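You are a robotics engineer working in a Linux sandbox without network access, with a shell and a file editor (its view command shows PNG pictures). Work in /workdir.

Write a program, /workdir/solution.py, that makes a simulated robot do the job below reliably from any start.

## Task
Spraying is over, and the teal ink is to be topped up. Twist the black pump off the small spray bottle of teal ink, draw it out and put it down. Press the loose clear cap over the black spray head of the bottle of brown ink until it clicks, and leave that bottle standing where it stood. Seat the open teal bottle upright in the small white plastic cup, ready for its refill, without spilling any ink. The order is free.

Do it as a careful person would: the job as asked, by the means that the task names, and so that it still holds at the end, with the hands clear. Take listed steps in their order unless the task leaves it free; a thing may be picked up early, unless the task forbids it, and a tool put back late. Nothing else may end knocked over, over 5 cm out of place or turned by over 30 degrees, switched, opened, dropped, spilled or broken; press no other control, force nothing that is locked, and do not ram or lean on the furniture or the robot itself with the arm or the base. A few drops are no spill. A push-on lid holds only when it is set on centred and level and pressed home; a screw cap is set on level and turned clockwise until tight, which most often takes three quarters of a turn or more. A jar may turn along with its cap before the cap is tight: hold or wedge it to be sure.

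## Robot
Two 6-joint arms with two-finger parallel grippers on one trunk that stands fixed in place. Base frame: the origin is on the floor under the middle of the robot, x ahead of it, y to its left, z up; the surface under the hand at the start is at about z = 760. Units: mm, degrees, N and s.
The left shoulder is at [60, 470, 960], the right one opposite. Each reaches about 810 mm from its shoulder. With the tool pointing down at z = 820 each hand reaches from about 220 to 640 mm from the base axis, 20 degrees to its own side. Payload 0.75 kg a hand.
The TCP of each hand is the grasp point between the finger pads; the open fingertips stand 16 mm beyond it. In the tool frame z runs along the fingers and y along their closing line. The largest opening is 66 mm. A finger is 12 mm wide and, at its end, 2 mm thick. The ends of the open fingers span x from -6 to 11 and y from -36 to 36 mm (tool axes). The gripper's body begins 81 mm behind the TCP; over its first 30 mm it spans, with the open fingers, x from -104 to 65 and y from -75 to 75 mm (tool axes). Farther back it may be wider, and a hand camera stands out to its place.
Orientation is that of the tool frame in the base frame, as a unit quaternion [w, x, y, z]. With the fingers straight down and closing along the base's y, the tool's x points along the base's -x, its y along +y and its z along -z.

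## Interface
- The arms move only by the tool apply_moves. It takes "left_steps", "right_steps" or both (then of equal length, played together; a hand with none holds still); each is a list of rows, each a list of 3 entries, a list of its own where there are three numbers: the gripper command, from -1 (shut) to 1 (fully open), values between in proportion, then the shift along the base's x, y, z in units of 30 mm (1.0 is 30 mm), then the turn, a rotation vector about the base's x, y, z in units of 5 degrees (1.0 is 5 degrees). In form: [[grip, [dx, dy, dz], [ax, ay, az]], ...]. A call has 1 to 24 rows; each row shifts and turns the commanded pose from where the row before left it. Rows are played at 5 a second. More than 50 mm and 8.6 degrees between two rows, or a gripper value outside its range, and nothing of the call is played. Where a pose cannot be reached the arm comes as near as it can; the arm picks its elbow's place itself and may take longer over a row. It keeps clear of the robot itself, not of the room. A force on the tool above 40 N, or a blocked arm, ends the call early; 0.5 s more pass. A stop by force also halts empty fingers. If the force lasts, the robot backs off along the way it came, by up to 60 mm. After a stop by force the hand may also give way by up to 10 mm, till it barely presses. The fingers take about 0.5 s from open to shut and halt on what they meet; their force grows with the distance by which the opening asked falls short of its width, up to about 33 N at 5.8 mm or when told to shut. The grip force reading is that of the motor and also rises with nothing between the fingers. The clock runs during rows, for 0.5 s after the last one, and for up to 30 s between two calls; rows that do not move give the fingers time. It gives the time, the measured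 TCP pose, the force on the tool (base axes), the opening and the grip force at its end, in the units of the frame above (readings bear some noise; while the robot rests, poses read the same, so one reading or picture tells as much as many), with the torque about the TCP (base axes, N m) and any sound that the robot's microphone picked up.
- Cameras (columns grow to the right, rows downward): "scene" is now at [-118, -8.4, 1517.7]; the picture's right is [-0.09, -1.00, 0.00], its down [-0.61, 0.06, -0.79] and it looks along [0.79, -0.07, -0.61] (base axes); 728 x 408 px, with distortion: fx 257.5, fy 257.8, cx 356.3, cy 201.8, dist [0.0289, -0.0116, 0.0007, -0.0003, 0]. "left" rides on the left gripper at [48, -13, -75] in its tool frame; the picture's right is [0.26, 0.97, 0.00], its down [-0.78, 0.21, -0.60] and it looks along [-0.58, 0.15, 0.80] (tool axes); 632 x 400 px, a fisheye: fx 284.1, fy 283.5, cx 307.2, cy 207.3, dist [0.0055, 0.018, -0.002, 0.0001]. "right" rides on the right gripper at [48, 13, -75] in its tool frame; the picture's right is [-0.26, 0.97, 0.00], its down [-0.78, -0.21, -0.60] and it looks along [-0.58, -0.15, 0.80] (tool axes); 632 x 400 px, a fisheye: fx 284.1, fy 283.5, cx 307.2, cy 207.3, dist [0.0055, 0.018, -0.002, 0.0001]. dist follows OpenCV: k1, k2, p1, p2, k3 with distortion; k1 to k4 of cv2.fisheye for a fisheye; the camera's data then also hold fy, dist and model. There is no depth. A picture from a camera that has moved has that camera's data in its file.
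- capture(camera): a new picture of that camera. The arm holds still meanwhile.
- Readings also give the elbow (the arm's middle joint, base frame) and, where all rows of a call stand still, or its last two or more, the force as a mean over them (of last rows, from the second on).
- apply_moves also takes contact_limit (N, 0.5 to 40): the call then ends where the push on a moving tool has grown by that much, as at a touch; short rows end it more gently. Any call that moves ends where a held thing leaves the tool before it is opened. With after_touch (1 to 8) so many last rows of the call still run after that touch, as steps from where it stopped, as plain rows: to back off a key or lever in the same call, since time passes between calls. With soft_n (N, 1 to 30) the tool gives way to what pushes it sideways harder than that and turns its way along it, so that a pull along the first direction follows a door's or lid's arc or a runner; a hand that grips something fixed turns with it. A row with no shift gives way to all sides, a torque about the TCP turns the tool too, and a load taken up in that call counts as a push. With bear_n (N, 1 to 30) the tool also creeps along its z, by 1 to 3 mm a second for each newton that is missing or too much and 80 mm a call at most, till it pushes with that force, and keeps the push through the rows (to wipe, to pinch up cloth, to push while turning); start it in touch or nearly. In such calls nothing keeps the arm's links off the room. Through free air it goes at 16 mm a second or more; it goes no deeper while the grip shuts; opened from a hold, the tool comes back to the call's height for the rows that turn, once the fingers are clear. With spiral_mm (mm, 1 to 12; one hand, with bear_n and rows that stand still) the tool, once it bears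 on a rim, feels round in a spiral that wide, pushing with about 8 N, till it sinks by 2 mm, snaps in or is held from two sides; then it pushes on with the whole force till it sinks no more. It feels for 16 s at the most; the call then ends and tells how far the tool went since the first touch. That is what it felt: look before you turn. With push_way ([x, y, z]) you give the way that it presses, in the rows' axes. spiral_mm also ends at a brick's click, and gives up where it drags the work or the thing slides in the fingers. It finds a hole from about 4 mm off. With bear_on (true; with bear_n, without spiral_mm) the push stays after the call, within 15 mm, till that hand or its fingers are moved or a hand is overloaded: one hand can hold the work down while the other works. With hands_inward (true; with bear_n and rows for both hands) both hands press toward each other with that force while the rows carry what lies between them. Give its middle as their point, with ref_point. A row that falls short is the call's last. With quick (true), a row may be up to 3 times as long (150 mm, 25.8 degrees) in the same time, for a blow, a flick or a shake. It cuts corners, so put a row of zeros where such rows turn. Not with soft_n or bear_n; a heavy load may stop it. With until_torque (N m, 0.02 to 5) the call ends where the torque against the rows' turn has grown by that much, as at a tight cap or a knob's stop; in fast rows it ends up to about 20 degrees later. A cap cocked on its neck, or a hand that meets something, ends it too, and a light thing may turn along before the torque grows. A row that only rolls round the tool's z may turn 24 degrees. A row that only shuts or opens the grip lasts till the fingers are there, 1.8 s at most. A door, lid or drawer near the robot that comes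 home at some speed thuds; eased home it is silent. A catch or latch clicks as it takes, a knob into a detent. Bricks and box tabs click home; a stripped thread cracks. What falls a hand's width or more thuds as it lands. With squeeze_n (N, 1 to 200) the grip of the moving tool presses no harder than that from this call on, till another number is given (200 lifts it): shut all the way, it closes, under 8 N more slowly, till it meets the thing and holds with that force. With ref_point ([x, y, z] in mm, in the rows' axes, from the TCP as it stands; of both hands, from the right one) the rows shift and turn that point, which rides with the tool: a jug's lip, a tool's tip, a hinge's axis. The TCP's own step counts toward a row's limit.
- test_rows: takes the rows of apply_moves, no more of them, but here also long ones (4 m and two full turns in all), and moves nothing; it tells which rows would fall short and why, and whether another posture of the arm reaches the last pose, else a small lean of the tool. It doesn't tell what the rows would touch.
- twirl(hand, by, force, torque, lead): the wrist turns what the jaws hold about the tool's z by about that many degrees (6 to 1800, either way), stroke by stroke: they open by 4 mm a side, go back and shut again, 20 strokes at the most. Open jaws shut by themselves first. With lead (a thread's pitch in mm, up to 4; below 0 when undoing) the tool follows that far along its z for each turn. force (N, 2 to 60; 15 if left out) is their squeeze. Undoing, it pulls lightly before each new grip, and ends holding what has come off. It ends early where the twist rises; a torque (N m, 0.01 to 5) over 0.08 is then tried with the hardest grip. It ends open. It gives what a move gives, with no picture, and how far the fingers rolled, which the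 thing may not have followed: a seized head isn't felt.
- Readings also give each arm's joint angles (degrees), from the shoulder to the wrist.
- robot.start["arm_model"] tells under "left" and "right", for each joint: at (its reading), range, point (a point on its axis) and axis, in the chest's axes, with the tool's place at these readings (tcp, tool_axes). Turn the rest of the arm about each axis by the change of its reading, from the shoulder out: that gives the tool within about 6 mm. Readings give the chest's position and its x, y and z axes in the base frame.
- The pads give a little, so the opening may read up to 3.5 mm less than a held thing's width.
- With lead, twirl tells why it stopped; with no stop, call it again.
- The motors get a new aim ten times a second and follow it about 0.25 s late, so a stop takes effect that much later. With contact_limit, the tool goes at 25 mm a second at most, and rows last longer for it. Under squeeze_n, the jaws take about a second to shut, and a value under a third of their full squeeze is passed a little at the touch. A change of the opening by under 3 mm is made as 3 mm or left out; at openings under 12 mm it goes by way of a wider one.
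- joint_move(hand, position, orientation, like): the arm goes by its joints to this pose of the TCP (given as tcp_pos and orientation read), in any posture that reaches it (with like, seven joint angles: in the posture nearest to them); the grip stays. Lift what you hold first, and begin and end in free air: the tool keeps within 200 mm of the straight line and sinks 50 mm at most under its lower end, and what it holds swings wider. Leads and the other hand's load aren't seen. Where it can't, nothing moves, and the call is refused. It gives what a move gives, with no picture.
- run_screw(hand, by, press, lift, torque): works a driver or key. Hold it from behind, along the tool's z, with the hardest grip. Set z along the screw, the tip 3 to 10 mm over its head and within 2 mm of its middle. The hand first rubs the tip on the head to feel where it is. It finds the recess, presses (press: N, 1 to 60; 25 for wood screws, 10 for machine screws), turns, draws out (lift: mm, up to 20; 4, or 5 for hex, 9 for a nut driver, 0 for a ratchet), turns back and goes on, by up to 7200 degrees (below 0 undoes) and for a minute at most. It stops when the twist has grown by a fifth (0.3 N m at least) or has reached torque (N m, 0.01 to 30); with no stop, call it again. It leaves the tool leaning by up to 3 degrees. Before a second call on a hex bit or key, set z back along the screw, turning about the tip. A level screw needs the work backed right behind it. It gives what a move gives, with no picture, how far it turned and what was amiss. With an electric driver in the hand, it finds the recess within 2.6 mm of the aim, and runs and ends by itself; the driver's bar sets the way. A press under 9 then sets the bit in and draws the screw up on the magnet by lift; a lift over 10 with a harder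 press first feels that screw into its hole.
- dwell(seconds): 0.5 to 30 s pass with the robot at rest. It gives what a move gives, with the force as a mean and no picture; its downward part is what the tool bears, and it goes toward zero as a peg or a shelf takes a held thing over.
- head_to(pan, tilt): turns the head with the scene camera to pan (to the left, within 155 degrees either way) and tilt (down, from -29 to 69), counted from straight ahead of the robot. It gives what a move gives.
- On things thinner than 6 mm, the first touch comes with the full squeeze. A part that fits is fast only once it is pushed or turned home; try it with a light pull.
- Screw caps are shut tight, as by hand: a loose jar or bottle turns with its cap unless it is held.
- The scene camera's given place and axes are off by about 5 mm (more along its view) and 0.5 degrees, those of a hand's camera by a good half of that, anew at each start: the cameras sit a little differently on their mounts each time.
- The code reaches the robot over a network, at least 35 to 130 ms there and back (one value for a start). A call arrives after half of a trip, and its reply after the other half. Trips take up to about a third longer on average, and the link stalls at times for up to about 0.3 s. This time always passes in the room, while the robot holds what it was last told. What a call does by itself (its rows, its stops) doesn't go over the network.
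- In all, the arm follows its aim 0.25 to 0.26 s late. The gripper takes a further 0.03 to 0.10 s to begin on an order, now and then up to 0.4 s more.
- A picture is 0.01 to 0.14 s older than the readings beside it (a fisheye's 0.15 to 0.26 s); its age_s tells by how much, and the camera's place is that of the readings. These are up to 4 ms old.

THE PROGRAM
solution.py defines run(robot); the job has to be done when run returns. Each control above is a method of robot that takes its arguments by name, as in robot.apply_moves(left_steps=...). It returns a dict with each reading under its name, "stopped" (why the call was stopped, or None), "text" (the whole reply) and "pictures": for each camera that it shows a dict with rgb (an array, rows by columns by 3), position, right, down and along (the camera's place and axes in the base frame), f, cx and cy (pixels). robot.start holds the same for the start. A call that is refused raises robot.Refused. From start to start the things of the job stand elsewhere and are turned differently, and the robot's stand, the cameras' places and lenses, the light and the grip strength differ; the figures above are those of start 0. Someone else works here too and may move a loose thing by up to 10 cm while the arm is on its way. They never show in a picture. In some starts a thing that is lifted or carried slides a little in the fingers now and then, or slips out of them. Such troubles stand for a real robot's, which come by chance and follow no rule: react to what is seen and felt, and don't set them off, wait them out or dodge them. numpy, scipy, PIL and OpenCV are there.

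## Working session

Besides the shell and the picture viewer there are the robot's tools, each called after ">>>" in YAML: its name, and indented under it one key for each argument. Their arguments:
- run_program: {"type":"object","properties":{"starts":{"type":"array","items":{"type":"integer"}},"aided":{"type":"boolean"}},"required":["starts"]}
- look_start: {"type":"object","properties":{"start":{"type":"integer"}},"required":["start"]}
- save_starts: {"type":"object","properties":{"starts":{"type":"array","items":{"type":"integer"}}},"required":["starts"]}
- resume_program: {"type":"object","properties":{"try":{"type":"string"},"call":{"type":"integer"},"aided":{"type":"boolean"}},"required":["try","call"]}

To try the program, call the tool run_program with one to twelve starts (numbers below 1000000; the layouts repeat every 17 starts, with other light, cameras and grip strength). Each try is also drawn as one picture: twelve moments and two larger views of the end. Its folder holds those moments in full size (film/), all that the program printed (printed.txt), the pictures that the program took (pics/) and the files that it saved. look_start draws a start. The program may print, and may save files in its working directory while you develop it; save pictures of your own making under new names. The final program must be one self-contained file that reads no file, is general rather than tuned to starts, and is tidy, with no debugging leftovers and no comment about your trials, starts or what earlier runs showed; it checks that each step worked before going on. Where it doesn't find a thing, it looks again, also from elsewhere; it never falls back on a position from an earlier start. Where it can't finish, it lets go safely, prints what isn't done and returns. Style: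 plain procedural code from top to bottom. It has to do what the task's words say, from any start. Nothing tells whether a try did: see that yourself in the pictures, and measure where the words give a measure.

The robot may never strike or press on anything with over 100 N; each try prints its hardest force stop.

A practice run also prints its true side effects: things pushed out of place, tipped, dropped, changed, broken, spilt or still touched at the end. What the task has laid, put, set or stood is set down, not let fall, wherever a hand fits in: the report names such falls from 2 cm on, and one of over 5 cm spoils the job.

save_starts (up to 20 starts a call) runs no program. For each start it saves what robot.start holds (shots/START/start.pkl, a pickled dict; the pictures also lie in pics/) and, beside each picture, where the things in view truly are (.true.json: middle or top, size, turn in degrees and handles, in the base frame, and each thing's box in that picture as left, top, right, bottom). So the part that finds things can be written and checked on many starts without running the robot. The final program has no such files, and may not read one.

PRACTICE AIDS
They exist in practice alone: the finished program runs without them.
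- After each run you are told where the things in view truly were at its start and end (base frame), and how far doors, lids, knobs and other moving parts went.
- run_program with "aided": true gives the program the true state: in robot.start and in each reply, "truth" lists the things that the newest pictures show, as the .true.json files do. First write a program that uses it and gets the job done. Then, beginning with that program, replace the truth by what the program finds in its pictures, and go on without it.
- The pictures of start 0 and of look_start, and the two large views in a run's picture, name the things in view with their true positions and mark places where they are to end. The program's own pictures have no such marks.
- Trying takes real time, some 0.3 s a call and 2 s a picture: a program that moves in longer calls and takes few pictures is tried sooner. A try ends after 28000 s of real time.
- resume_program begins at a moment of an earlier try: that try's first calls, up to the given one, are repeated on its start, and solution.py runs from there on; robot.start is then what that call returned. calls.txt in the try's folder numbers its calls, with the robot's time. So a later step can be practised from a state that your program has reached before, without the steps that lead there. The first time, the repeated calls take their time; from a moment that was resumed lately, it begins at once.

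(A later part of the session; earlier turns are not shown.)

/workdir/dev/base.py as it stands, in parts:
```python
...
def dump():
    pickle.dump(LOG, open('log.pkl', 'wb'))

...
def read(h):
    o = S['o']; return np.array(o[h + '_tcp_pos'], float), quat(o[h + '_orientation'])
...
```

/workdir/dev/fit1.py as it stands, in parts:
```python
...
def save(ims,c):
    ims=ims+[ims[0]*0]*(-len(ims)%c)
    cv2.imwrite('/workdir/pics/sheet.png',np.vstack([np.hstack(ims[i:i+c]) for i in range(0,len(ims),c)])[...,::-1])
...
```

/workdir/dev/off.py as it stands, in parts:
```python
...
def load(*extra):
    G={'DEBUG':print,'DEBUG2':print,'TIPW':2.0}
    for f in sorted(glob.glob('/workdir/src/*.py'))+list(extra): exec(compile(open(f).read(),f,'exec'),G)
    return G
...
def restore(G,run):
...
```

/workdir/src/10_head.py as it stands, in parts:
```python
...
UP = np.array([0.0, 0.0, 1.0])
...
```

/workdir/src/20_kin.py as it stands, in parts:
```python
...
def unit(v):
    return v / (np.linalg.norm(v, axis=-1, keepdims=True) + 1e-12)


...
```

View /workdir/pics/o.png

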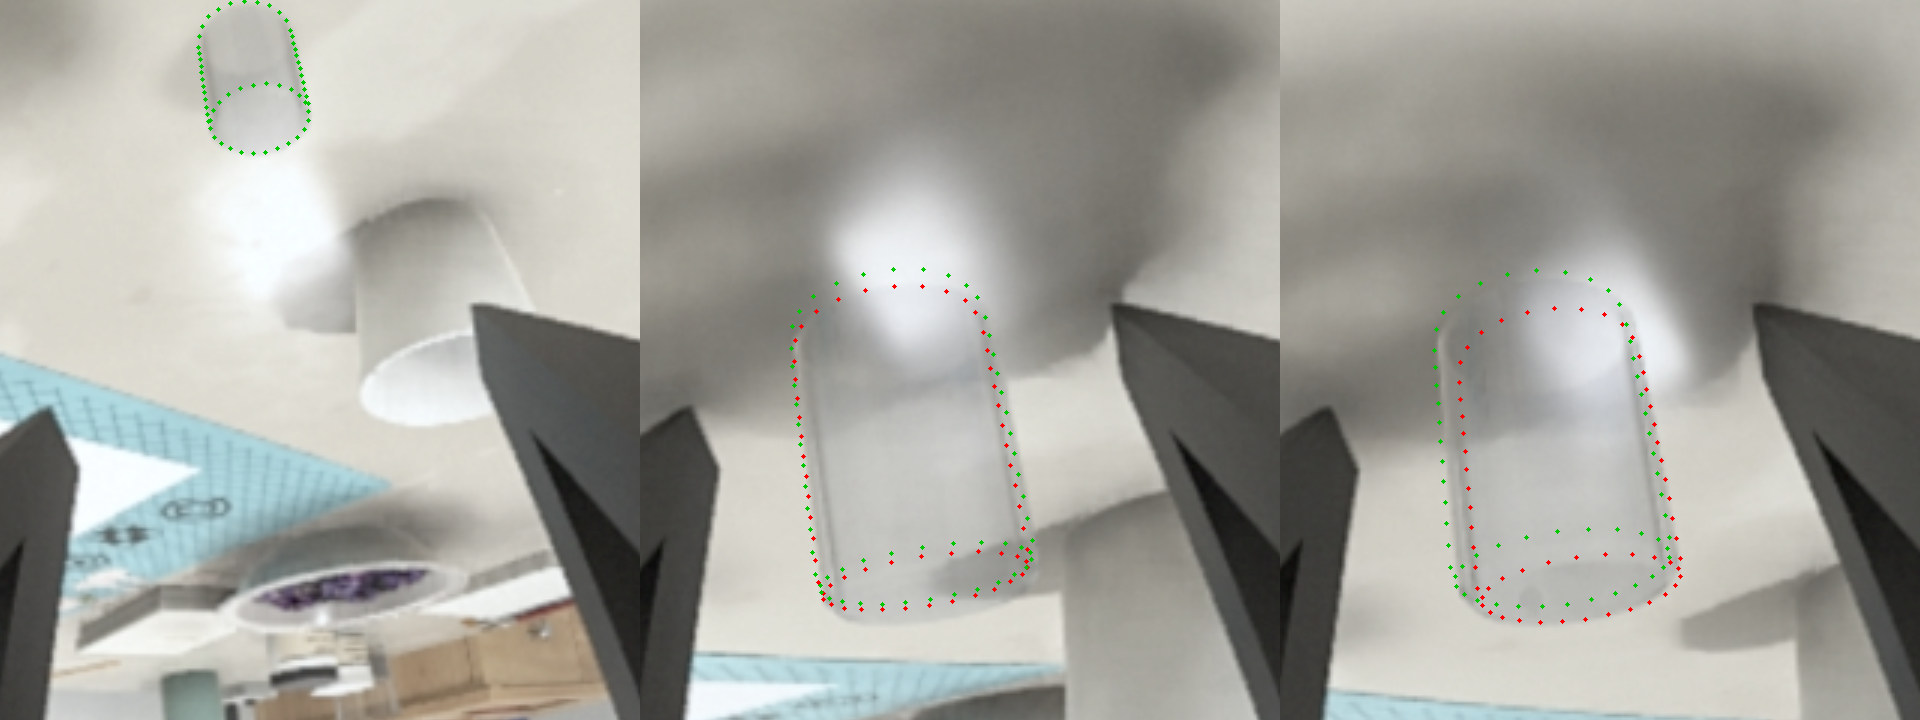

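```bash
cd /workdir/dev && cat > cap4.py <<'EOF'
from off import *
import re,os
G=load(); S=G['SHAPES']; UP=G['UP']; fit=G['fit_shape']; unit=G['unit']
OUT=[]
for r in sys.argv[1:]:
    L,views,truth=restore(G,'/workdir/runs/'+r); lines=open('/workdir/runs/%s/fine.txt'%r).read().split('\n'); V={v['i']:v for v in views}
    loc=[(int(m[1])-1,m[2],np.array(m[3].split(),float)) for l in lines for m in [re.match(r'\[\d+ #(\d+)\] locate (cap|brown) \[([^\]]*)\]',l)] if m]
    aims=[int(m[1])-1 for l in lines for m in [re.match(r'\[\d+ #(\d+)\] (aim|both) ',l)] if m]
    for k,(i,n,f) in enumerate(loc):
        if n!='cap' or k+1==len(loc) or loc[k+1][1]!='brown' or loc[k-1][1]!='cap': continue
        close,hov=V[i],V[loc[k-1][0]]; h=close['camera']
        if np.linalg.norm(G['true_pose'](h,close['q'])[0]-f)>40: continue
        j=next(j for j in range(i+1,len(L)) if L[j][2].get(h+'_grip_force',0)>5); G['state']['reply']=L[j][2]; cp=G['pose'](h)
        A=[]
        for i2,n2,f2 in loc[k+1:]:
            if n2!='brown' or i2 not in aims: break
            A.append((V[i2],f2))
        if not A: continue
        slim=lambda v:{q:v[q] for q in ('camera','picture','place','q','opening')}|{'truth':{n:v['truth'][n] for n in ('brown ink mister','brown ink mister clear overcap')}}
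        OUT.append(dict(run=r,h=h,hov=slim(hov),close=slim(close),fh=loc[k-1][2],fc=f,cp=cp,aims=[(slim(v),f2,G['true_pose'](h,v['q'])) for v,f2 in A[:4]],mount=G['state']['mount'],fix=G['state']['camera_fix']))
pickle.dump(OUT,open('cap4.pkl','wb')); print(len(OUT))
EOF
python3 cap4.py $(cd ../runs; ls -d 02[45679]_* 030_start{100,103,107,108,109,110})
cat > cap5.py <<'EOF'
from off import *
G=load(); S=G['SHAPES']; UP=G['UP']; fit=G['fit_shape']; unit=G['unit']; I=np.eye(3)
R=[]
for D in pickle.load(open('cap4.pkl','rb')):
    G['state'].update(mount=D['mount'],camera_fix=D['fix'])
    for v in [D['hov'],D['close']]+[a[0] for a in D['aims']]: v['grey']=G['colours'](v).mean(2)
    p,a=D['cp']; fh=np.r_[D['fh'][:2],760]; way0=unit(np.cross(a[:,1],UP))
    c3,_,s3=fit([D['close']],S['cap'],fh,shifts=1.5*I)
    feet=[D['fc'],fh,c3,fit([D['close'],D['hov']],S['cap'],fh,shifts=1.5*I)[0]]
    rows=[]
    for v,b,(p2,a2) in D['aims']:
        way=unit(np.cross(a2[:,1],UP)); ax=unit(a2@(a.T@UP*[1,0,1])); T=v['truth']
        true=np.array(T['brown ink mister']['centre'])-(np.array(T['brown ink mister clear overcap']['centre'])-15.5*ax)
        b=np.r_[b[:2],760]; b=fit([v],S['brown'],b,shifts=2*I[:2])[0]; head=fit([v],S['head'],b,shifts=[way])[0]
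        b3=fit([v],S['brown'],b,shifts=1.5*I)[0]; head3=fit([v],S['head'],b3,shifts=[way])[0]
        cs=[p2+a2@(a.T@(f-p)*[1,0,1]) for f in feet]; u=G['unmasked'](v)
        s1=[fit([u],S['held cap'],c,ax,shifts=[way])[0] for c in (cs[0],cs[2])]
        s2,_,sc=fit([u],S['held cap'],cs[2],ax,shifts=[1.5*way,1.5*UP])
        rows.append([way@(head-c-true) for c in cs+s1+[s2]]+[way@(head3-head),way@(b3-head),b3[2]-760,(s2-cs[2])[2],sc])
    R.append([int(D['run'][:3]),int(D['run'][9:]),G['angle_between'](a[:,2],-UP),c3[2]-760,s3,*np.mean(rows,0)])
R=np.array(R); np.save('cap5.npy',R)
print('run start tilt c3z s3 | now hover c3 joint | seen(now) seen(c3) seen2d | head3 b3 b3z s2z sc')
for r in R[np.argsort(R[:,2])]: print(' '.join('%4d'%x for x in r[:3]),' '.join('%5.1f'%x for x in r[3:]))
print(R[:,5:].mean(0),R[:,5:].std(0),sep='\n')
EOF
python3 cap5.py
```

```text
32
run start tilt c3z s3 | now hover c3 joint | seen(now) seen(c3) seen2d | head3 b3 b3z s2z sc
  29    5    0   0.3   1.5   0.1   0.0   0.2   0.2   0.3   0.4  -0.5   0.5   1.0  -0.5  -1.3   0.9
  24   22    0  -0.4   1.6   0.6   0.5   0.6   0.5   2.2   1.4   0.6   0.7   1.2  -1.4  -1.9   0.9
  30  107    0  -2.4   1.6  -0.1   0.3  -2.3  -1.4  -0.7  -1.6  -1.9   0.5   0.9  -1.1  -0.3   0.9
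  24   22    0  -1.0   1.5   0.6   0.4   0.5   0.2   0.0  -0.5  -1.1   0.3   1.1  -0.6  -0.8   0.8
  27    5    0   0.3   1.6   0.7   1.2   0.9   1.0   0.5   0.5  -0.4   0.5   1.0  -1.0  -1.6   1.0
  24   22    0  -2.6   1.5   0.7   0.8  -1.3   0.7  -0.4  -1.2  -1.2   0.6   1.2  -1.4   0.2   0.8
  26   39    0  -2.1   1.5  -0.3   0.7  -1.4   0.5   0.4  -0.9  -1.0   0.6   1.3  -1.4  -0.3   0.9
  25   22    0  -1.8   1.3  -1.2   0.7  -1.0   0.8  -0.6  -0.9  -1.5   0.6   1.1  -1.3  -1.0   0.9
  30  108    4  -2.3   1.1   0.3   0.3  -0.6   0.0   0.5  -0.9  -1.3   0.6   0.9  -1.2  -0.2   0.8
  24    6    4  -2.7   1.0   0.6   0.1  -1.9  -0.8  -0.4  -1.8  -1.7   0.5   1.0  -1.4   0.3   1.0
  29    6    4  -0.4   1.2   1.0   0.5   0.7   0.7   0.8   0.7  -1.2   0.8   1.2  -1.7  -2.0   0.8
  25    6    5  -2.1   1.1   0.5   0.3  -1.3  -0.2   0.3  -1.3  -1.5   0.5   0.9  -1.0   0.0   0.9
  26    4   14   0.1   1.3   0.6  -0.4   0.8  -0.1   0.3   0.4  -0.9   0.8   1.6  -1.0  -1.1   0.9
  26    2   14   1.7   1.4  -0.3   0.8   2.2   1.9  -0.4   1.5   1.2   0.1   0.6  -0.1  -0.2   0.8
  30  103   14   0.0   1.3   1.2   0.4   1.2   0.8   0.0   0.0  -0.3   1.0   1.9  -1.1  -0.3   0.9
  30  110   14  -0.8   1.4  -0.0  -1.5  -0.9  -1.3  -0.3  -0.6  -1.5   1.1   1.5  -1.2  -0.9   1.0
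  26    8   14  -0.4   1.4   1.0   0.5   0.6   0.7  -0.1  -0.5  -1.3   0.8   1.3  -1.0  -0.7   0.9
  26   11   15   0.4   1.3   1.5   1.1   1.9   1.6   0.1   0.7   0.4   0.4   1.0  -0.8  -0.2   0.9
  27    1   15   0.3   1.5   0.3  -0.3   0.6  -0.0  -0.5  -0.3  -1.4   1.1   1.3  -1.3  -1.2   0.9
  25    7   19   0.3   1.3   0.3  -0.6   0.3   0.0  -0.4  -0.1  -0.8   1.0   1.4  -1.0  -0.5   1.1
  30  109   19  -0.1   1.4   0.2   0.1   0.1  -0.0  -0.3  -0.4  -1.4   1.3   1.7  -1.3  -0.8   1.0
  29   12   19   1.5   1.4   0.8   0.0   1.7   1.3  -0.6   1.5   0.8   0.5   0.9  -0.5  -0.4   0.9
  24   29   19  -0.1   1.4   0.9  -0.1   0.7   0.6   0.1  -0.0  -0.7   0.6   0.8  -0.8  -0.5   1.0
  27   12   19   0.8   1.3   0.8  -0.0   1.0   0.5  -0.3   0.5   0.1   0.6   1.4  -0.9  -0.2   0.8
  24   29   19   0.7   1.2   0.9   0.6   1.7   1.4   0.1   1.0   0.4   0.6   1.4  -0.8  -0.6   0.8
  25   10   20   0.3   1.5   0.8   1.0   1.2   1.0   0.0   0.3  -0.9   1.0   1.4  -1.1  -0.8   0.9
  30  100   24   2.2   1.2  -5.7  -0.7  -0.7  -0.3  -2.8   0.8  -0.3   0.7   1.1  -0.6  -0.7   0.9
  26    9   24  -0.8   1.2  -0.1  -2.6  -1.4  -2.2  -0.8  -1.5  -2.8   2.5   3.6  -2.2  -1.5   0.7
  29    9   25  -0.5   1.2   0.3  -1.9  -0.5  -1.0  -0.9  -1.9  -2.9   2.0   2.9  -1.9  -0.6   0.8
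  30  100   34   2.4   1.0  -3.1  -0.0   0.4   0.9  -3.4   0.3   1.4   0.6   1.1  -0.4   0.8   1.0
  27    3   34  -0.8   1.1   1.5  -0.9  -0.0  -0.7   0.6  -3.1  -1.5   1.5   2.5  -1.2   0.9   0.8
  24    3   39  -0.4   1.0   0.8   0.5   0.0   0.0   0.2  -0.1   1.9   1.4   1.9  -0.9   1.8   0.9
[ 0.2   0.05  0.13  0.22 -0.2  -0.23 -0.73  0.82  1.39 -1.07 -0.52  0.89]
[1.35 0.83 1.13 0.89 0.96 1.07 1.1  0.48 0.61 0.42 0.78 0.08]
```

```bash
cd /workdir/dev && python3 - <<'EOF'
import numpy as np, itertools
np.set_printoptions(precision=2,suppress=True,linewidth=170)
R=np.load('cap5.npy'); names='now hover c3 joint seen_now seen_c3 seen2d'.split(); E=R[:,5:12]; h3=R[:,12]; b3=R[:,13]
def rep(n,e): print('%-40s mean %.2f sd %.2f range %.1f %.1f'%(n,e.mean(),e.std(),(e-e.mean()).min(),(e-e.mean()).max()))
for i,n in enumerate(names):
    rep(n+'+head3',E[:,i]+h3); rep(n+'+b3',E[:,i]+b3)
rep('median',np.median(E[:,:3],1)); rep('median+h3/2',np.median(E[:,:3],1)+h3/2)
res=[]
for k in (2,3):
  for c in itertools.combinations(range(7),k):
    X=np.c_[E[:,c[1:]]-E[:,[c[0]]],h3,np.ones(len(E))]; y=-E[:,c[0]]
    w=np.linalg.lstsq(X,y,rcond=None)[0]; H=np.diag(X@np.linalg.pinv(X)); e=(X@w-y)/(1-H)
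    res.append((e.std(),[names[i] for i in c],w,np.abs(e).max()))
for r in sorted(res,key=lambda r:r[0])[:8]: print(*r)
EOF
```

```text
now+head3                                mean 1.02 sd 1.46 range -6.0 2.0
now+b3                                   mean 1.58 sd 1.53 range -6.1 2.4
hover+head3                              mean 0.87 sd 0.57 range -1.3 1.2
hover+b3                                 mean 1.44 sd 0.57 range -1.4 1.0
c3+head3                                 mean 0.95 sd 1.12 range -2.7 1.4
c3+b3                                    mean 1.52 sd 1.17 range -2.8 1.6
joint+head3                              mean 1.04 sd 0.70 range -2.0 1.0
joint+b3                                 mean 1.61 sd 0.72 range -2.1 1.2
seen_now+head3                           mean 0.62 sd 1.03 range -3.4 2.2
seen_now+b3                              mean 1.19 sd 1.10 range -3.5 2.2
seen_c3+head3                            mean 0.59 sd 0.96 range -2.2 1.5
seen_c3+b3                               mean 1.15 sd 0.95 range -2.0 1.5
seen2d+head3                             mean 0.10 sd 0.99 range -1.5 3.2
seen2d+b3                                mean 0.66 sd 1.01 range -1.6 3.1
median                                   mean 0.30 sd 0.65 range -1.6 1.2
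median+h3/2                              mean 0.71 sd 0.57 range -1.4 1.0
0.5499307001548749 ['hover', 'seen_c3'] [ 0.23  1.24 -1.  ] 1.2315332262327454
0.5738661406088703 ['hover', 'seen_now', 'seen_c3'] [ 0.12  0.22  1.1  -0.87] 1.1650165900382912
0.5757998042821921 ['hover', 'joint', 'seen_c3'] [-0.08  0.25  1.24 -0.98] 1.3382120113170808
0.5824415932717564 ['hover', 'c3', 'seen_c3'] [-0.08  0.29  1.28 -1.02] 1.3147124861998425
0.5880821422718351 ['hover', 'c3'] [ 0.13  1.2  -1.05] 1.306180424386499
0.6023171381051574 ['hover', 'joint'] [ 0.23  1.27 -1.14] 1.2733209479760363
0.6081999104835956 ['now', 'hover', 'seen_c3'] [ 0.73  0.23  1.17 -0.96] 1.6399363201874961
0.6083327795958837 ['hover', 'c3', 'joint'] [ 0.08  0.11  1.23 -1.09] 1.298931036376799
```

```bash
cd /workdir && awk -F'[#\\]]' '$2>=98 && $2<=139' runs/030_start108/fine.txt | grep -E "creep|over|truth \[\(.cap" | cut -c1-120; python3 - <<'EOF'
import re,glob
for r in sorted(glob.glob('runs/0{29,30}*'.replace('{29,30}','[23][0679]'))):
    try: L=[l for l in open(r+'/fine.txt')]
    except: continue
    n=0; out=[]
    for l in L:
        if ' creep ' in l: n+=1
        elif n and ' step ' not in l: out.append(n); n=0
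    if out and r[5:8]>='026': print(r[5:],out,end=' | ')
EOF
```

```text
[123 #98]    truth [('cap', [580.0, 580.0, 901.0], 3, -51.0)]
[128 #102]    truth [('cap', [578.0, 581.0, 890.0], 2, -51.0)]
[128 #102]    creep [  1.4  -0.5 -16.1] lead -1.57 free -inf model -0.26 -1.2
[130 #103]    creep [  0.1   0.6 -17.2] lead -1.57 free -1.57 model -0.26 -3.6
[131 #104]    creep [ -1.6   0.5 -16.6] lead -0.21 free -1.57 model -0.26 6.6
[132 #105]    creep [ -1.1   0.1 -16.1] lead -0.65 free -0.21 model -0.26 -0.6
[133 #106]    creep [  0.3  -0.  -14.7] lead -0.69 free -0.21 model -0.26 0.2
[134 #107]    creep [ -0.8  -1.5 -14.4] lead -0.27 free -0.21 model -0.26 4.2
[135 #108]    creep [ -0.8   0.3 -14.1] lead -0.70 free -0.21 model -0.26 -0.9
[136 #109]    creep [  0.1   0.5 -13.1] lead -0.74 free -0.21 model -0.26 2.6
[167 #110]    creep [  0.3  -0.4 -10.8] lead -0.29 free -0.21 model -0.26 2.7
[168 #111]    creep [-1.3 -0.7 -9.4] lead -0.19 free -0.21 model -0.26 3.8
[170 #112]    creep [-0.8 -0.5 -9.2] lead -0.64 free -0.19 model -0.26 0.8
[171 #113]    creep [-0.5 -0.1 -8.6] lead -0.68 free -0.19 model -0.26 3.4
[172 #114]    creep [-1.4 -0.1 -7.7] lead -0.13 free -0.19 model -0.26 4.4
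[173 #115]    creep [-0.5  0.1 -5.7] lead -0.06 free -0.19 model -0.26 2.7
[174 #117]    truth [('cap', [579.0, 580.0, 879.0], 2, -51.0)]
[174 #117] over [  0.    -0.3  103.84]
[174 #117]    truth [('cap', [579.0, 580.0, 879.0], 2, -51.0), ('brown', [580.0, 580.0, 797.0], 0, -45.0)]
[178 #121]    truth [('cap', [580.0, 579.0, 903.0], 3, -51.0)]
[182 #125]    truth [('cap', [579.0, 579.0, 890.0], 3, -51.0)]
[182 #125]    creep [ -0.4   1.1 -15.9] lead -1.50 free -inf model -0.26 -3.3
[184 #126]    creep [ -0.5   0.2 -16.1] lead -1.52 free -1.50 model -0.26 -0.5
[185 #127]    creep [  0.4  -0.5 -13.7] lead -0.17 free -1.50 model -0.26 0.5
[186 #128]    creep [ -0.2   0.2 -10.7] lead -0.22 free -0.17 model -0.26 3.7
[187 #129]    creep [-1.3  0.1 -7.9] lead -0.26 free -0.17 model -0.26 3.1
[188 #130]    creep [-1.3  0.  -7.8] lead -0.66 free -0.17 model -0.26 2.0
[189 #131]    creep [-1.2  0.  -7.7] lead -0.67 free -0.17 model -0.26 2.3
[190 #132]    creep [-0.7 -0.6 -7.3] lead -0.68 free -0.17 model -0.26 1.8
[191 #133]    creep [ 0.8  0.1 -5.9] lead -0.68 free -0.17 model -0.26 1.7
[192 #134]    creep [-0.6  0.1 -5.6] lead -0.68 free -0.17 model -0.26 3.4
[193 #135]    creep [-1.7 -0.1 -5.5] lead -0.14 free -0.17 model -0.26 5.2
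[194 #136]    creep [-0.6 -0.5 -3.5] lead 0.11 free -0.17 model -0.26 5.7
[195 #138]    truth [('cap', [579.0, 581.0, 877.0], 3, -51.0)]
[195 #138] over [  0.63   0.59 101.88]
[195 #138]    truth [('cap', [579.0, 581.0, 877.0], 3, -51.0), ('brown', [580.0, 580.0, 797.0], 0, -45.0)]
026_start11 [20, 8, 12, 35] | 026_start2 [15, 12, 10, 70] | 026_start39 [44, 16, 54] | 026_start4 [31, 19, 22, 19] | 026_start8 [11, 11, 33, 6, 21, 26] | 026_start9 [14, 5, 37, 9] | 027_start1 [26, 33, 14, 26, 35, 9] | 027_start12 [13, 14, 6, 13, 70] | 027_start3 [10, 14, 6, 6, 26] | 027_start5 [34, 19, 21, 34, 41] | 029_start12 [16, 14, 68, 49, 17] | 029_start5 [23, 23, 13, 29] | 029_start6 [29, 34, 10, 20] | 029_start9 [10, 7, 11, 35, 10] | 030_start100 [12, 19, 26, 12, 9, 19, 12, 26] | 030_start103 [26, 70, 12, 9] | 030_start107 [18, 18, 14] | 030_start108 [14, 12, 29, 34, 24, 27] | 030_start109 [39, 15, 18, 19] | 030_start110 [10, 17, 12, 25] | 
```

```bash
cd /workdir && ls src dev && wc -l src/*.py && cat build.sh && cat src/10_head.py src/20_kin.py src/30_cam.py
```

```text
dev:
a1.py
a2.py
a3.py
ba.py
bare.py
base.py
cal2.py
calls.py
cap4.pkl
cap4.py
cap5.npy
cap5.py
capb.py
capb2.py
capb3.npy
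capb3.py
cape.py
capv.py
capz.py
e1.py
e2.py
e3.py
e4.py
e5.py
e6.py
ed.py
edges.py
fit1.py
fitkin.py
fp.py
geo.py
held1.py
held2.py
held3.py
held4.py
icp.py
icp2.py
inj.py
last.py
layouts.py
lib.py
mat.py
mem.py
off.py
ov.py
r.py
rb.py
rel.py
rv.py
sheet.py
side.py
slips.py
sol_026.py
sol_030.py
steps.py
stiff.py
t1.py
tap.py
tint.py
tips.py
tplan.py
v1.py
v2.py
wide.py

src:
10_head.py
20_kin.py
30_cam.py
40_see.py
45_bare.py
50_plan.py
55_moves.py
60_take.py
70_job.py
80_teal.py
90_run.py
   45 src/10_head.py
  241 src/20_kin.py
  215 src/30_cam.py
  168 src/40_see.py
   39 src/45_bare.py
   78 src/50_plan.py
  109 src/55_moves.py
  203 src/60_take.py
   87 src/70_job.py
  274 src/80_teal.py
   60 src/90_run.py
 1519 total
#!/bin/bash
cat src/*.py "$@" dev/tap.py > solution.py && python3 -m py_compile solution.py
"""Cap the brown ink mister, take the pump off the teal one and seat it in the white cup.

The joints read some degrees off, so the program first calibrates both arms and all
cameras on the print of the table. From then on it plans in true base coordinates,
measures each thing again just before it touches it, and looks at what the fingers hold.
Units are mm, degrees, N and s.
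"""
import itertools

import cv2
import numpy as np
from scipy.optimize import least_squares
from scipy.spatial.transform import Rotation

TABLE = 760.0
UP = np.array([0.0, 0.0, 1.0])
HANDS = ("left", "right")
OTHER = {"left": "right", "right": "left"}
SIDE = {"left": 1.0, "right": -1.0}
SHOULDER = {"left": np.array([60.0, 470.0, 960.0]), "right": np.array([60.0, -470.0, 960.0])}
PLATFORM_FRONT, PLATFORM_TOP = 182.0, 835.0

JOINTS = [0, 1, 3, 4, 5, 6]
STIFFNESS = np.array([4.0, 3.7, 8.0, 8.0, 8.0, 8.0])  # N m for each degree
WRIST_TO_TCP = 200.0
FULL_OPENING = 66.0
FINGERTIP = np.array([8.6, 33.0, 15.5])

# Radius and height that each thing takes up on the table.
BULK = {"teal": (15, 112), "brown": (15, 112), "cap": (12, 31), "cup": (31, 55), "pump": (60, 27),
        "body": (15, 77)}
# Height of the grasp from above on each thing, and its width there. "body" is the open teal bottle.
GRASP = {"cap": 22.0, "teal": 83.0, "body": 61.0}
WIDTH = {"cap": 23.5, "teal": 26.0, "pump": 26.0, "body": 28.0}
SIDE_GRASP, SIDE_DEPTH = 22.0, 7.0
SEAT_TOP, HEAD_TOP, CUP_FLOOR = 88.0, 105.0, 4.0
GRASP_OPENING, DRAW, CREEP_FORCE = 52.0, 95.0, 2.0

state = {}


class Failure(Exception):
    """A step could not be done."""


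# ---------------------------------------------------------------- geometry and arm model

def unit(v):
    return v / (np.linalg.norm(v, axis=-1, keepdims=True) + 1e-12)


def turn(rotvec):
    """Rotation matrix of a rotation vector in degrees."""
    return cv2.Rodrigues(np.radians(np.asarray(rotvec, float)))[0]


def turn_between(start, end):
    return np.degrees(Rotation.from_matrix(end @ start.T).as_rotvec())


def angle_between(a, b):
    return np.degrees(np.arccos(np.clip(unit(a) @ unit(b), -1, 1)))


def square_up(axes):
    u, _, v = np.linalg.svd(axes)
    return u @ v


def bearing(hand, point):
    return np.degrees(np.arctan2(point[1] - SHOULDER[hand][1], point[0] - SHOULDER[hand][0]))


def tool_axes(yaw, tilt=0.0, roll=0.0):
    """Fingers down, leaned by tilt toward the direction yaw, and rolled about themselves."""
    return turn([0, 0, yaw]) @ turn([0, -tilt, 0]) @ np.diag([-1.0, 1.0, -1.0]) @ turn([0, 0, roll])


def forward(hand, q):
    """Tool position, tool axes and Jacobian (per radian) for six joint angles."""
    model = state["model"][hand]
    axes, shift, directions, points = np.eye(3), np.array([0.0, 0.0, SHOULDER[hand][2]]), [], []
    for axis, point, change in zip(model["axis"], model["point"], q - model["at"]):
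        directions.append(axes @ axis)
        points.append(axes @ point + shift)
        step = turn(axis * change)
        shift = shift + axes @ (point - step @ point)
        axes = axes @ step
    position = axes @ model["tcp"] + shift
    jacobian = np.vstack([np.cross(directions, position - np.array(points)).T, np.array(directions).T])
    return position, axes @ model["axes"], jacobian


def true_pose(hand, q):
    return forward(hand, q + state["offset"][hand])[:2]


def inverse(hand, position, axes, q):
    """Motor angles near q that truly put the tool at this pose, or None."""
    q = np.array(q, float)
    weight = np.array([1, 1, 1, 200, 200, 200.0])
    for _ in range(40):
        now, now_axes, jacobian = forward(hand, q + state["offset"][hand])
        error = np.r_[position - now, np.radians(turn_between(now_axes, axes))] * weight
        if np.linalg.norm(error) < 0.03:
            return q
        jacobian = jacobian * weight[:, None]
        step = np.degrees(np.linalg.solve(jacobian.T @ jacobian + 4 * np.eye(6), jacobian.T @ error))
        q += step * min(1.0, 25 / np.abs(step).max())
    return None


# ---------------------------------------------------------------- readings and motion

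def begin(robot):
    state.clear()
    state.update(robot=robot, reply=robot.start, model={}, offset={}, command={}, grip={}, mount={},
                 camera_fix={name: np.zeros(6) for name in HANDS + ("scene",)}, things={}, held={},
                 heard="", undone=[])
    for hand in HANDS:
        given = robot.start["arm_model"][hand]
        state["model"][hand] = {
            "axis": unit(np.array(given["axis"], float)[JOINTS]), "point": np.array(given["point"], float)[JOINTS],
            "at": np.array(given["at"], float)[JOINTS], "range": np.array(given["range"], float)[JOINTS],
            "tcp": np.array(given["tcp"], float), "axes": square_up(np.array(given["tool_axes"], float).T)}
        state["offset"][hand] = np.zeros(6)
        state["grip"][hand] = 1.0
        state["command"][hand] = angles(hand)
        position, axes, _ = forward(hand, angles(hand))
        place, view_axes = given_place(robot.start["pictures"][hand])
        state["mount"][hand] = (axes.T @ (place - position), axes.T @ view_axes)


def call(control, **arguments):
    reply = getattr(state["robot"], control)(**arguments)
    if "left_tcp_pos" in reply:
        state["reply"] = reply
    state["heard"] += "".join(line for line in reply["text"].splitlines() if line.startswith("heard"))
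    return reply


def angles(hand):
    """Motor angles, refined by the finer reading of the tool's position."""
    q = np.array(state["reply"][hand + "_joint angles"], float)[JOINTS]
    position, _, jacobian = forward(hand, q)
    jacobian = np.radians(jacobian[:3])
    error = np.array(state["reply"][hand + "_tcp_pos"]) - position
    return q + jacobian.T @ np.linalg.solve(jacobian @ jacobian.T + 25 * np.eye(3), error)


def pose(hand):
    return true_pose(hand, angles(hand))


def opening(hand):
    return float(state["reply"][hand + "_grip_width"])


def friction(hand, q):
    """By how much a command has to lead each joint to drag it backward and forward."""
    position, axes, _ = forward(hand, q)
    reach = np.linalg.norm((position - WRIST_TO_TCP * axes[:, 2] - SHOULDER[hand])[:2]) / 1000
    return np.array([[-0.16, -0.19 - 5.0 * reach, -0.78, -0.25, -0.25, -0.3],
                     [0.16, 0.7 - 1.9 * reach, 0.0, 0.25, 0.25, 0.3]])


def travel(hand, q):
    """Swing the arm by its joints through free air."""
    if q is None:
        raise Failure("the %s arm has no posture for its next pose" % hand)
    position, axes, _ = forward(hand, q)
    x, y, z, w = Rotation.from_matrix(axes).as_quat()
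    state["command"][hand] = q
    reply = call("joint_move", hand=hand, position=position.tolist(), orientation=[w, x, y, z],
                 like=np.insert(q, 2, 0.0).tolist())
    check_stop(hand, reply)


def check_stop(hand, reply):
    if reply["stopped"]:
        state["command"][hand] = angles(hand) + friction(hand, angles(hand)).mean(0)
        raise Failure("the %s hand was stopped: %s" % (hand, reply["stopped"]))


def play(hand, commands, **options):
    """Send commanded joint angles, one set a row. Returns the last reply."""
    position, axes, _ = forward(hand, state["command"][hand])
    rows = []
    for q in commands:
        goal, goal_axes, _ = forward(hand, q)
        shift, rotation = goal - position, turn_between(axes, goal_axes)
        parts = int(max(np.linalg.norm(shift) / 48, np.linalg.norm(rotation) / 8.4)) + 1
        rows += [[state["grip"][hand], (shift / parts / 30).tolist(), (rotation / parts / 5).tolist()]] * parts
        position, axes = goal, goal_axes
    state["command"][hand] = commands[-1]
    for first in range(0, len(rows), 24):
        reply = call("apply_moves", **{hand + "_steps": rows[first:first + 24]}, **options)
        check_stop(hand, reply)
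    return reply


def relax(hand):
    """Put the command in the middle of the friction, where the joints neither push nor creep."""
    q = angles(hand)
    play(hand, [q + friction(hand, q).mean(0)])


def follow(hand, path, force=None):
    """Follow motor angles, leading each joint through its friction and bearing down with a force."""
    last = angles(hand)
    back, ahead = friction(hand, last)
    share = np.clip((state["command"][hand] - last - back) / (ahead - back), 0, 1) if force is None else np.full(6, 0.5)
    commands = []
    for q in path:
        back, ahead = friction(hand, q)
        share = np.clip(share + 5 * (q - last), 0, 1)
        push = 0.0
        if force is not None:
            share[1] = 1.0
            push = -forward(hand, q)[2][2] / 1000 * force / STIFFNESS
        commands.append(q + back + share * (ahead - back) + push)
        last = q
    play(hand, commands)


def line(hand, position, axes, step=15.0, start=None):
    """Motor angles along the straight line from where the tool is to a pose, easing out at the end."""
    q = angles(hand) if start is None else start
    origin, origin_axes = true_pose(hand, q)
    rotation = turn_between(origin_axes, axes)
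    count = int(1.5 * max(np.linalg.norm(position - origin) / step, np.linalg.norm(rotation) / 6)) + 1
    path = []
    for part in (1 - np.cos(np.pi * np.arange(1, count + 1) / count)) / 2:
        q = inverse(hand, origin + part * (position - origin), turn(part * rotation) @ origin_axes, q)
        if q is None:
            raise Failure("the %s hand cannot reach %s" % (hand, np.round(position)))
        path.append(q)
    return path


def nudge(hand, change):
    """Move the joints by small angles; those that are not to move are kept well inside their friction."""
    q, command = angles(hand), state["command"][hand]
    back, ahead = friction(hand, q)
    margin = 0.08 * (ahead - back)
    still = np.clip(command, q + back + 2 * margin, q + ahead - 2 * margin)
    play(hand, [np.select([change > 0.015, change < -0.015], [np.maximum(command, q + ahead - margin) + change,
                                                            np.minimum(command, q + back + margin) + change], still)])


def settle(hand, goal, within):
    """Nudge the joints until the tool rests within so many mm of where these angles put it."""
    position, axes = true_pose(hand, goal)
    for _ in range(10):
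        q = angles(hand)
        now, now_axes, jacobian = forward(hand, q + state["offset"][hand])
        miss, lean = position - now, np.linalg.norm(turn_between(now_axes, axes))
        DEBUG2("   settle", hand, np.round(miss, 1), round(lean, 2), np.round(goal - q, 2))
        if np.linalg.norm(miss * [1, 1, 0.6]) < within and lean < max(1.0, within):
            break
        if q[1] - state["command"][hand][1] < -friction(hand, q)[1, 1] - 1.0:
            relax(hand)
            raise Failure("the %s hand has met something on its way down" % hand)
        aim = np.where(np.abs(goal - q) > [0, 0, 0, 0.6, 0.6, 0.6], goal, q)
        aim[:3] += np.degrees(np.linalg.solve(jacobian[:3, :3], position - true_pose(hand, aim)[0]))
        nudge(hand, 0.75 * (aim - q))


def move(hand, position, axes=None, step=15.0, within=None):
    """Take the tool straight to a true pose; step is the way per row."""
    path = line(hand, np.asarray(position, float), pose(hand)[1] if axes is None else axes, step)
    follow(hand, path)
    if within:
        settle(hand, path[-1], within)
    relax(hand)
    DEBUG2("   moved", hand, np.round(position - pose(hand)[0], 1))


def set_grip(hand, width, squeeze=200):
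    """Open to a width, or with width 0 shut with this force. Returns the opening reached."""
    state["grip"][hand] = float(np.clip(2 * width / FULL_OPENING - 1, -1, 1))
    rows = [[state["grip"][hand], [0, 0, 0], [0, 0, 0]]] * (2 if width else 4)
    check_stop(hand, call("apply_moves", **{hand + "_steps": rows}, squeeze_n=squeeze))
    return opening(hand)


# ---------------------------------------------------------------- cameras

def given_place(picture):
    axes = np.stack([picture["right"], picture["down"], picture["along"]], 1)
    return np.array(picture["position"], float), square_up(axes)


def colours(view):
    return np.asarray(view["picture"]["rgb"], np.float32)


def look(camera):
    """A picture with the arm at rest, and all that is needed to tell where it was taken."""
    view = {"camera": camera}
    if camera != "scene":
        call("dwell", seconds=0.6)
        view["q"], view["opening"] = angles(camera), opening(camera)
    view["picture"] = call("capture", camera=camera)["pictures"][camera]
    view["grey"] = colours(view).mean(2)
    view["place"] = camera_place(view, state["offset"], state["camera_fix"])
    return view


def mounted(place, axes, fix):
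    return place + axes @ fix[:3], axes @ turn(fix[3:])


def camera_place(view, offsets, fixes):
    """True position and axes of a view's camera under a calibration."""
    camera = view["camera"]
    if camera == "scene":
        return mounted(*given_place(view["picture"]), fixes[camera])
    position, axes, _ = forward(camera, view["q"] + offsets[camera])
    place, view_axes = mounted(*state["mount"][camera], fixes[camera])
    return position + axes @ place, axes @ view_axes


def project(view, points, place=None):
    """Pixels (column, row) of points in the base frame."""
    position, axes = place or view["place"]
    picture = view["picture"]
    x, y, z = np.moveaxis((points - position) @ axes, -1, 0)
    k = picture["dist"]
    if picture["model"] == "fisheye":
        radius = np.hypot(x, y) + 1e-9
        theta = np.arctan2(radius, z)
        t = theta ** 2
        scale = theta * (1 + t * (k[0] + t * (k[1] + t * (k[2] + t * k[3])))) / radius
        u, v = x * scale, y * scale
    else:
        a, b = x / np.maximum(z, 1e-3), y / np.maximum(z, 1e-3)
        t = np.minimum(a * a + b * b, 3.5)
        scale = 1 + t * (k[0] + t * (k[1] + t * k[4]))
        u = a * scale + 2 * k[2] * a * b + k[3] * (t + 2 * a * a)
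        v = b * scale + k[2] * (t + 2 * b * b) + 2 * k[3] * a * b
    return np.stack([picture["f"] * u + picture["cx"] - 0.5, picture["fy"] * v + picture["cy"] - 0.5], -1)


def sample(image, pixels):
    """Interpolated image values at pixels of any shape; 0 outside the image."""
    flat = np.clip(pixels, -9, 9999).reshape(-1, 2).astype(np.float32)
    count = len(flat)
    flat = np.resize(flat, (-(-count // 1024), 1024, 2))
    values = cv2.remap(image, flat, None, cv2.INTER_LINEAR)
    return values.reshape((-1,) + image.shape[2:])[:count].reshape(pixels.shape[:-1] + image.shape[2:])


def table_grid(centre, half, step, height=TABLE):
    ticks = np.arange(-half, half + step / 2, step)
    x, y = np.meshgrid(centre[0] + ticks, centre[1] + ticks, indexing="ij")
    return np.stack([x, y, np.full_like(x, height)], -1)


# ---------------------------------------------------------------- calibration

PRINT_HEIGHT = TABLE + 2.0
# Postures for the survey: bearing from the work's, then the other joints.
SURVEY = [(0, -2, 88, 0, 85, 0), (14, 22, 66, -25, 80, 45), (-14, 24, 64, 25, 85, -45), (0, 27, 73, 0, 50, 0),
          (12, 5, 104, -35, 50, 50), (-12, 8, 100, 35, 50, -50), (0, 30, 42, 0, 105, 0), (0, 14, 92, 0, 78, 0),
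          (15, -8, 104, 0, 106, 0), (-15, -4, 112, 0, 92, 0)]


def table_features(view, centre):
    """Features of the picture as laid flat on the table: their rays, places and descriptors."""
    step = 1.3
    grid = table_grid(centre, 520, step, PRINT_HEIGHT)
    pixels = project(view, grid)
    position, axes = view["place"]
    dark = cv2.morphologyEx((view["grey"] < 0.42 * np.percentile(view["grey"], 75)).astype(np.uint8),
                            cv2.MORPH_OPEN, np.ones((9, 9)))
    clear = 1.0 - cv2.dilate(dark, np.ones((7, 7))).astype(np.float32)
    mask = (sample(clear, pixels) > 0.99) & (unit(grid - position)[..., 2] < -0.27)
    flat = sample(view["grey"], pixels).astype(np.uint8)
    keys, descriptors = cv2.SIFT_create(900, contrastThreshold=0.03).detectAndCompute(flat, mask.astype(np.uint8))
    places = grid[0, 0] + step * np.array([(key.pt[1] - 0.25, key.pt[0] - 0.25, 0) for key in keys]).reshape(-1, 3)
    return unit((places - position) @ axes), places[:, :2], descriptors


def table_matches(views, centre, gate):
    """Rows of (first view, second view, ray in the first, ray in the second) for shared features."""
    features = [table_features(view, centre) for view in views]
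    found = []
    for i, j in itertools.combinations(range(len(views)), 2):
        (rays_a, places_a, words_a), (rays_b, places_b, words_b) = features[i], features[j]
        if min(len(rays_a), len(rays_b)) < 10:
            continue
        pairs = np.array([(m.queryIdx, m.trainIdx) for m, n in cv2.BFMatcher().knnMatch(words_a, words_b, k=2)
                          if m.distance < 0.8 * n.distance], int).reshape(-1, 2)
        pairs = pairs[np.linalg.norm(places_a[pairs[:, 0]] - places_b[pairs[:, 1]], axis=1) < gate]
        if len(pairs) < 9:
            continue
        fitted, fits = cv2.findHomography(places_a[pairs[:, 0]], places_b[pairs[:, 1]], cv2.RANSAC, 2.5)
        if fitted is None or fits.sum() < 9:
            continue
        pairs = pairs[fits.ravel() > 0]
        found += [np.r_[i, j, rays_a[a], rays_b[b]] for a, b in pairs[::len(pairs) // 30 + 1]]
    return np.array(found).reshape(-1, 8)


def fingertip_pixels(views):
    """Where the two open fingertips show, from views of one hand with changing backgrounds."""
    grey = np.percentile([view["grey"] for view in views], 60, axis=0).astype(np.float32)
    tips = []
    for side in (-1, 1):
        tip = FINGERTIP * [1, side, 1]
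        near, behind = project(views[0], np.array([tip, tip + [-2, 3 * side, -10]]), state["mount"][views[0]["camera"]])
        way = unit(near - behind)
        ticks = np.arange(-26, 26, 0.2)
        pixels = near + np.stack(np.meshgrid(ticks, ticks), -1)
        patch = sample(grey, pixels)
        finger = patch < (0.6 * np.percentile(patch, 4) + 0.4 * np.percentile(patch, 70))
        labels = cv2.connectedComponents(finger.astype(np.uint8))[1]
        points = pixels[labels == np.bincount(labels[finger]).argmax()]
        tips.append(points[np.argmax(points @ way)])
    return np.array(tips)


def calibrate(views, centre):
    """Fit the joint offsets and camera mounts so that all views agree on the table's print."""
    cameras = HANDS + ("scene",)
    own = {hand: [view for view in views if view["camera"] == hand] for hand in HANDS}
    tips = {hand: fingertip_pixels(own[hand]) for hand in HANDS}
    spread = np.r_[[1.0, 0.7, 0.7, 2.5, 2.5, 2.5] * 2, [2, 2, 2, 0.3, 0.3, 0.3] * 2, [4, 4, 6, 0.5, 0.5, 0.5]]

    def unpack(x):
        parts = x.reshape(5, 6)
        return dict(zip(HANDS, parts[:2])), dict(zip(cameras, parts[2:]))

    def residuals(x, matches):
        offsets, fixes = unpack(x)
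        positions, axes = map(np.array, zip(*(camera_place(view, offsets, fixes) for view in views)))
        first, second = matches[:, :2].astype(int).T
        errors = []
        for i, j, a, b in ((first, second, matches[:, 2:5], matches[:, 5:]),
                           (second, first, matches[:, 5:], matches[:, 2:5])):
            ray = np.einsum("nij,nj->ni", axes[i], a)
            point = positions[i] + ray * ((PRINT_HEIGHT - positions[i, 2]) / ray[:, 2])[:, None]
            errors.append(280 * (unit(np.einsum("nji,nj->ni", axes[j], point - positions[j])) - b))
        errors = np.hstack(errors)
        errors = 0.2 * errors / (1 + (errors ** 2).sum(1, keepdims=True) / 2) ** 0.3
        tip_errors = [project(own[hand][0], FINGERTIP * [[1, -1, 1], [1, 1, 1]],
                              mounted(*state["mount"][hand], fixes[hand])) - tips[hand] for hand in HANDS]
        return np.r_[errors.ravel(), TIPW * np.ravel(tip_errors), x / spread]

    x = np.zeros(30)
    for gate in (130, 12):
        matches = table_matches(views, centre, gate)
        fit = least_squares(residuals, x, args=(matches,), x_scale=spread, max_nfev=30)
        x = fit.x
        state["offset"], state["camera_fix"] = unpack(x)
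        for view in views:
            view["place"] = camera_place(view, state["offset"], state["camera_fix"])
    counts = {name: sum(views[int(i)]["camera"] == name for i in matches[:, :2].ravel()) for name in cameras}
    DEBUG2("calibration", counts, np.round(x.reshape(5, 6), 2), "median", np.median(np.abs(fit.fun[:-38])) / .2, "tips", np.round(fit.fun[-38:-30] / TIPW, 1), np.round([tips[h] for h in HANDS], 1).tolist())
    if min(counts[hand] for hand in HANDS) < 50:
        raise Failure("the cameras see too little of the table's print")


def park(hand, away=25.0):
    """Draw the hand up and aside, out of the way of the other arm and the cameras."""
    travel(hand, np.array([state["work_bearing"][hand] - away, -22, 100, 0, 90, 0]))


def work_centre():
    """The middle of the work: the stretch of table before the printed mat."""
    start_pan = state["reply"]["head pan, tilt"][0]
    for pan in (0, 40, -40, 80, -80):
        call("head_to", pan=start_pan + pan, tilt=45)
        view = look("scene")
        grid = table_grid((500, 0), 1200, 10)
        red, green, blue = cv2.split(sample(colours(view), project(view, grid)) / np.median(colours(view), (0, 1)))
        mat = (np.minimum(green, blue) > 1.2 * red + 0.05) & ((grid - view["place"][0]) @ view["place"][1][:, 2] > 300)
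        count, labels = cv2.connectedComponents(cv2.dilate(mat.astype(np.uint8), np.ones((7, 7))))
        if count > 1 and np.bincount(labels[mat]).max() > 350:
            middle = grid[mat & (labels == np.bincount(labels[mat]).argmax())].mean(0)
            return middle - 270 * unit(middle * [1, 1, 0]), middle
    raise Failure("the work mat is not in sight")


def survey(centre):
    """Pictures of the work from many postures of both arms."""
    state["work_bearing"] = {hand: -SIDE[hand] * bearing(hand, centre) for hand in HANDS}
    for hand in HANDS:
        park(hand)
    offset = centre - given_place(state["robot"].start["pictures"]["scene"])[0]
    call("head_to", pan=float(np.degrees(np.arctan2(offset[1], offset[0]))), tilt=48)
    views = [look("scene")]
    for hand in HANDS:
        for posture in SURVEY:
            travel(hand, np.array(posture, float) + [state["work_bearing"][hand], 0, 0, 0, 0, 0])
            views.append(look(hand))
        park(hand)
    return views
```

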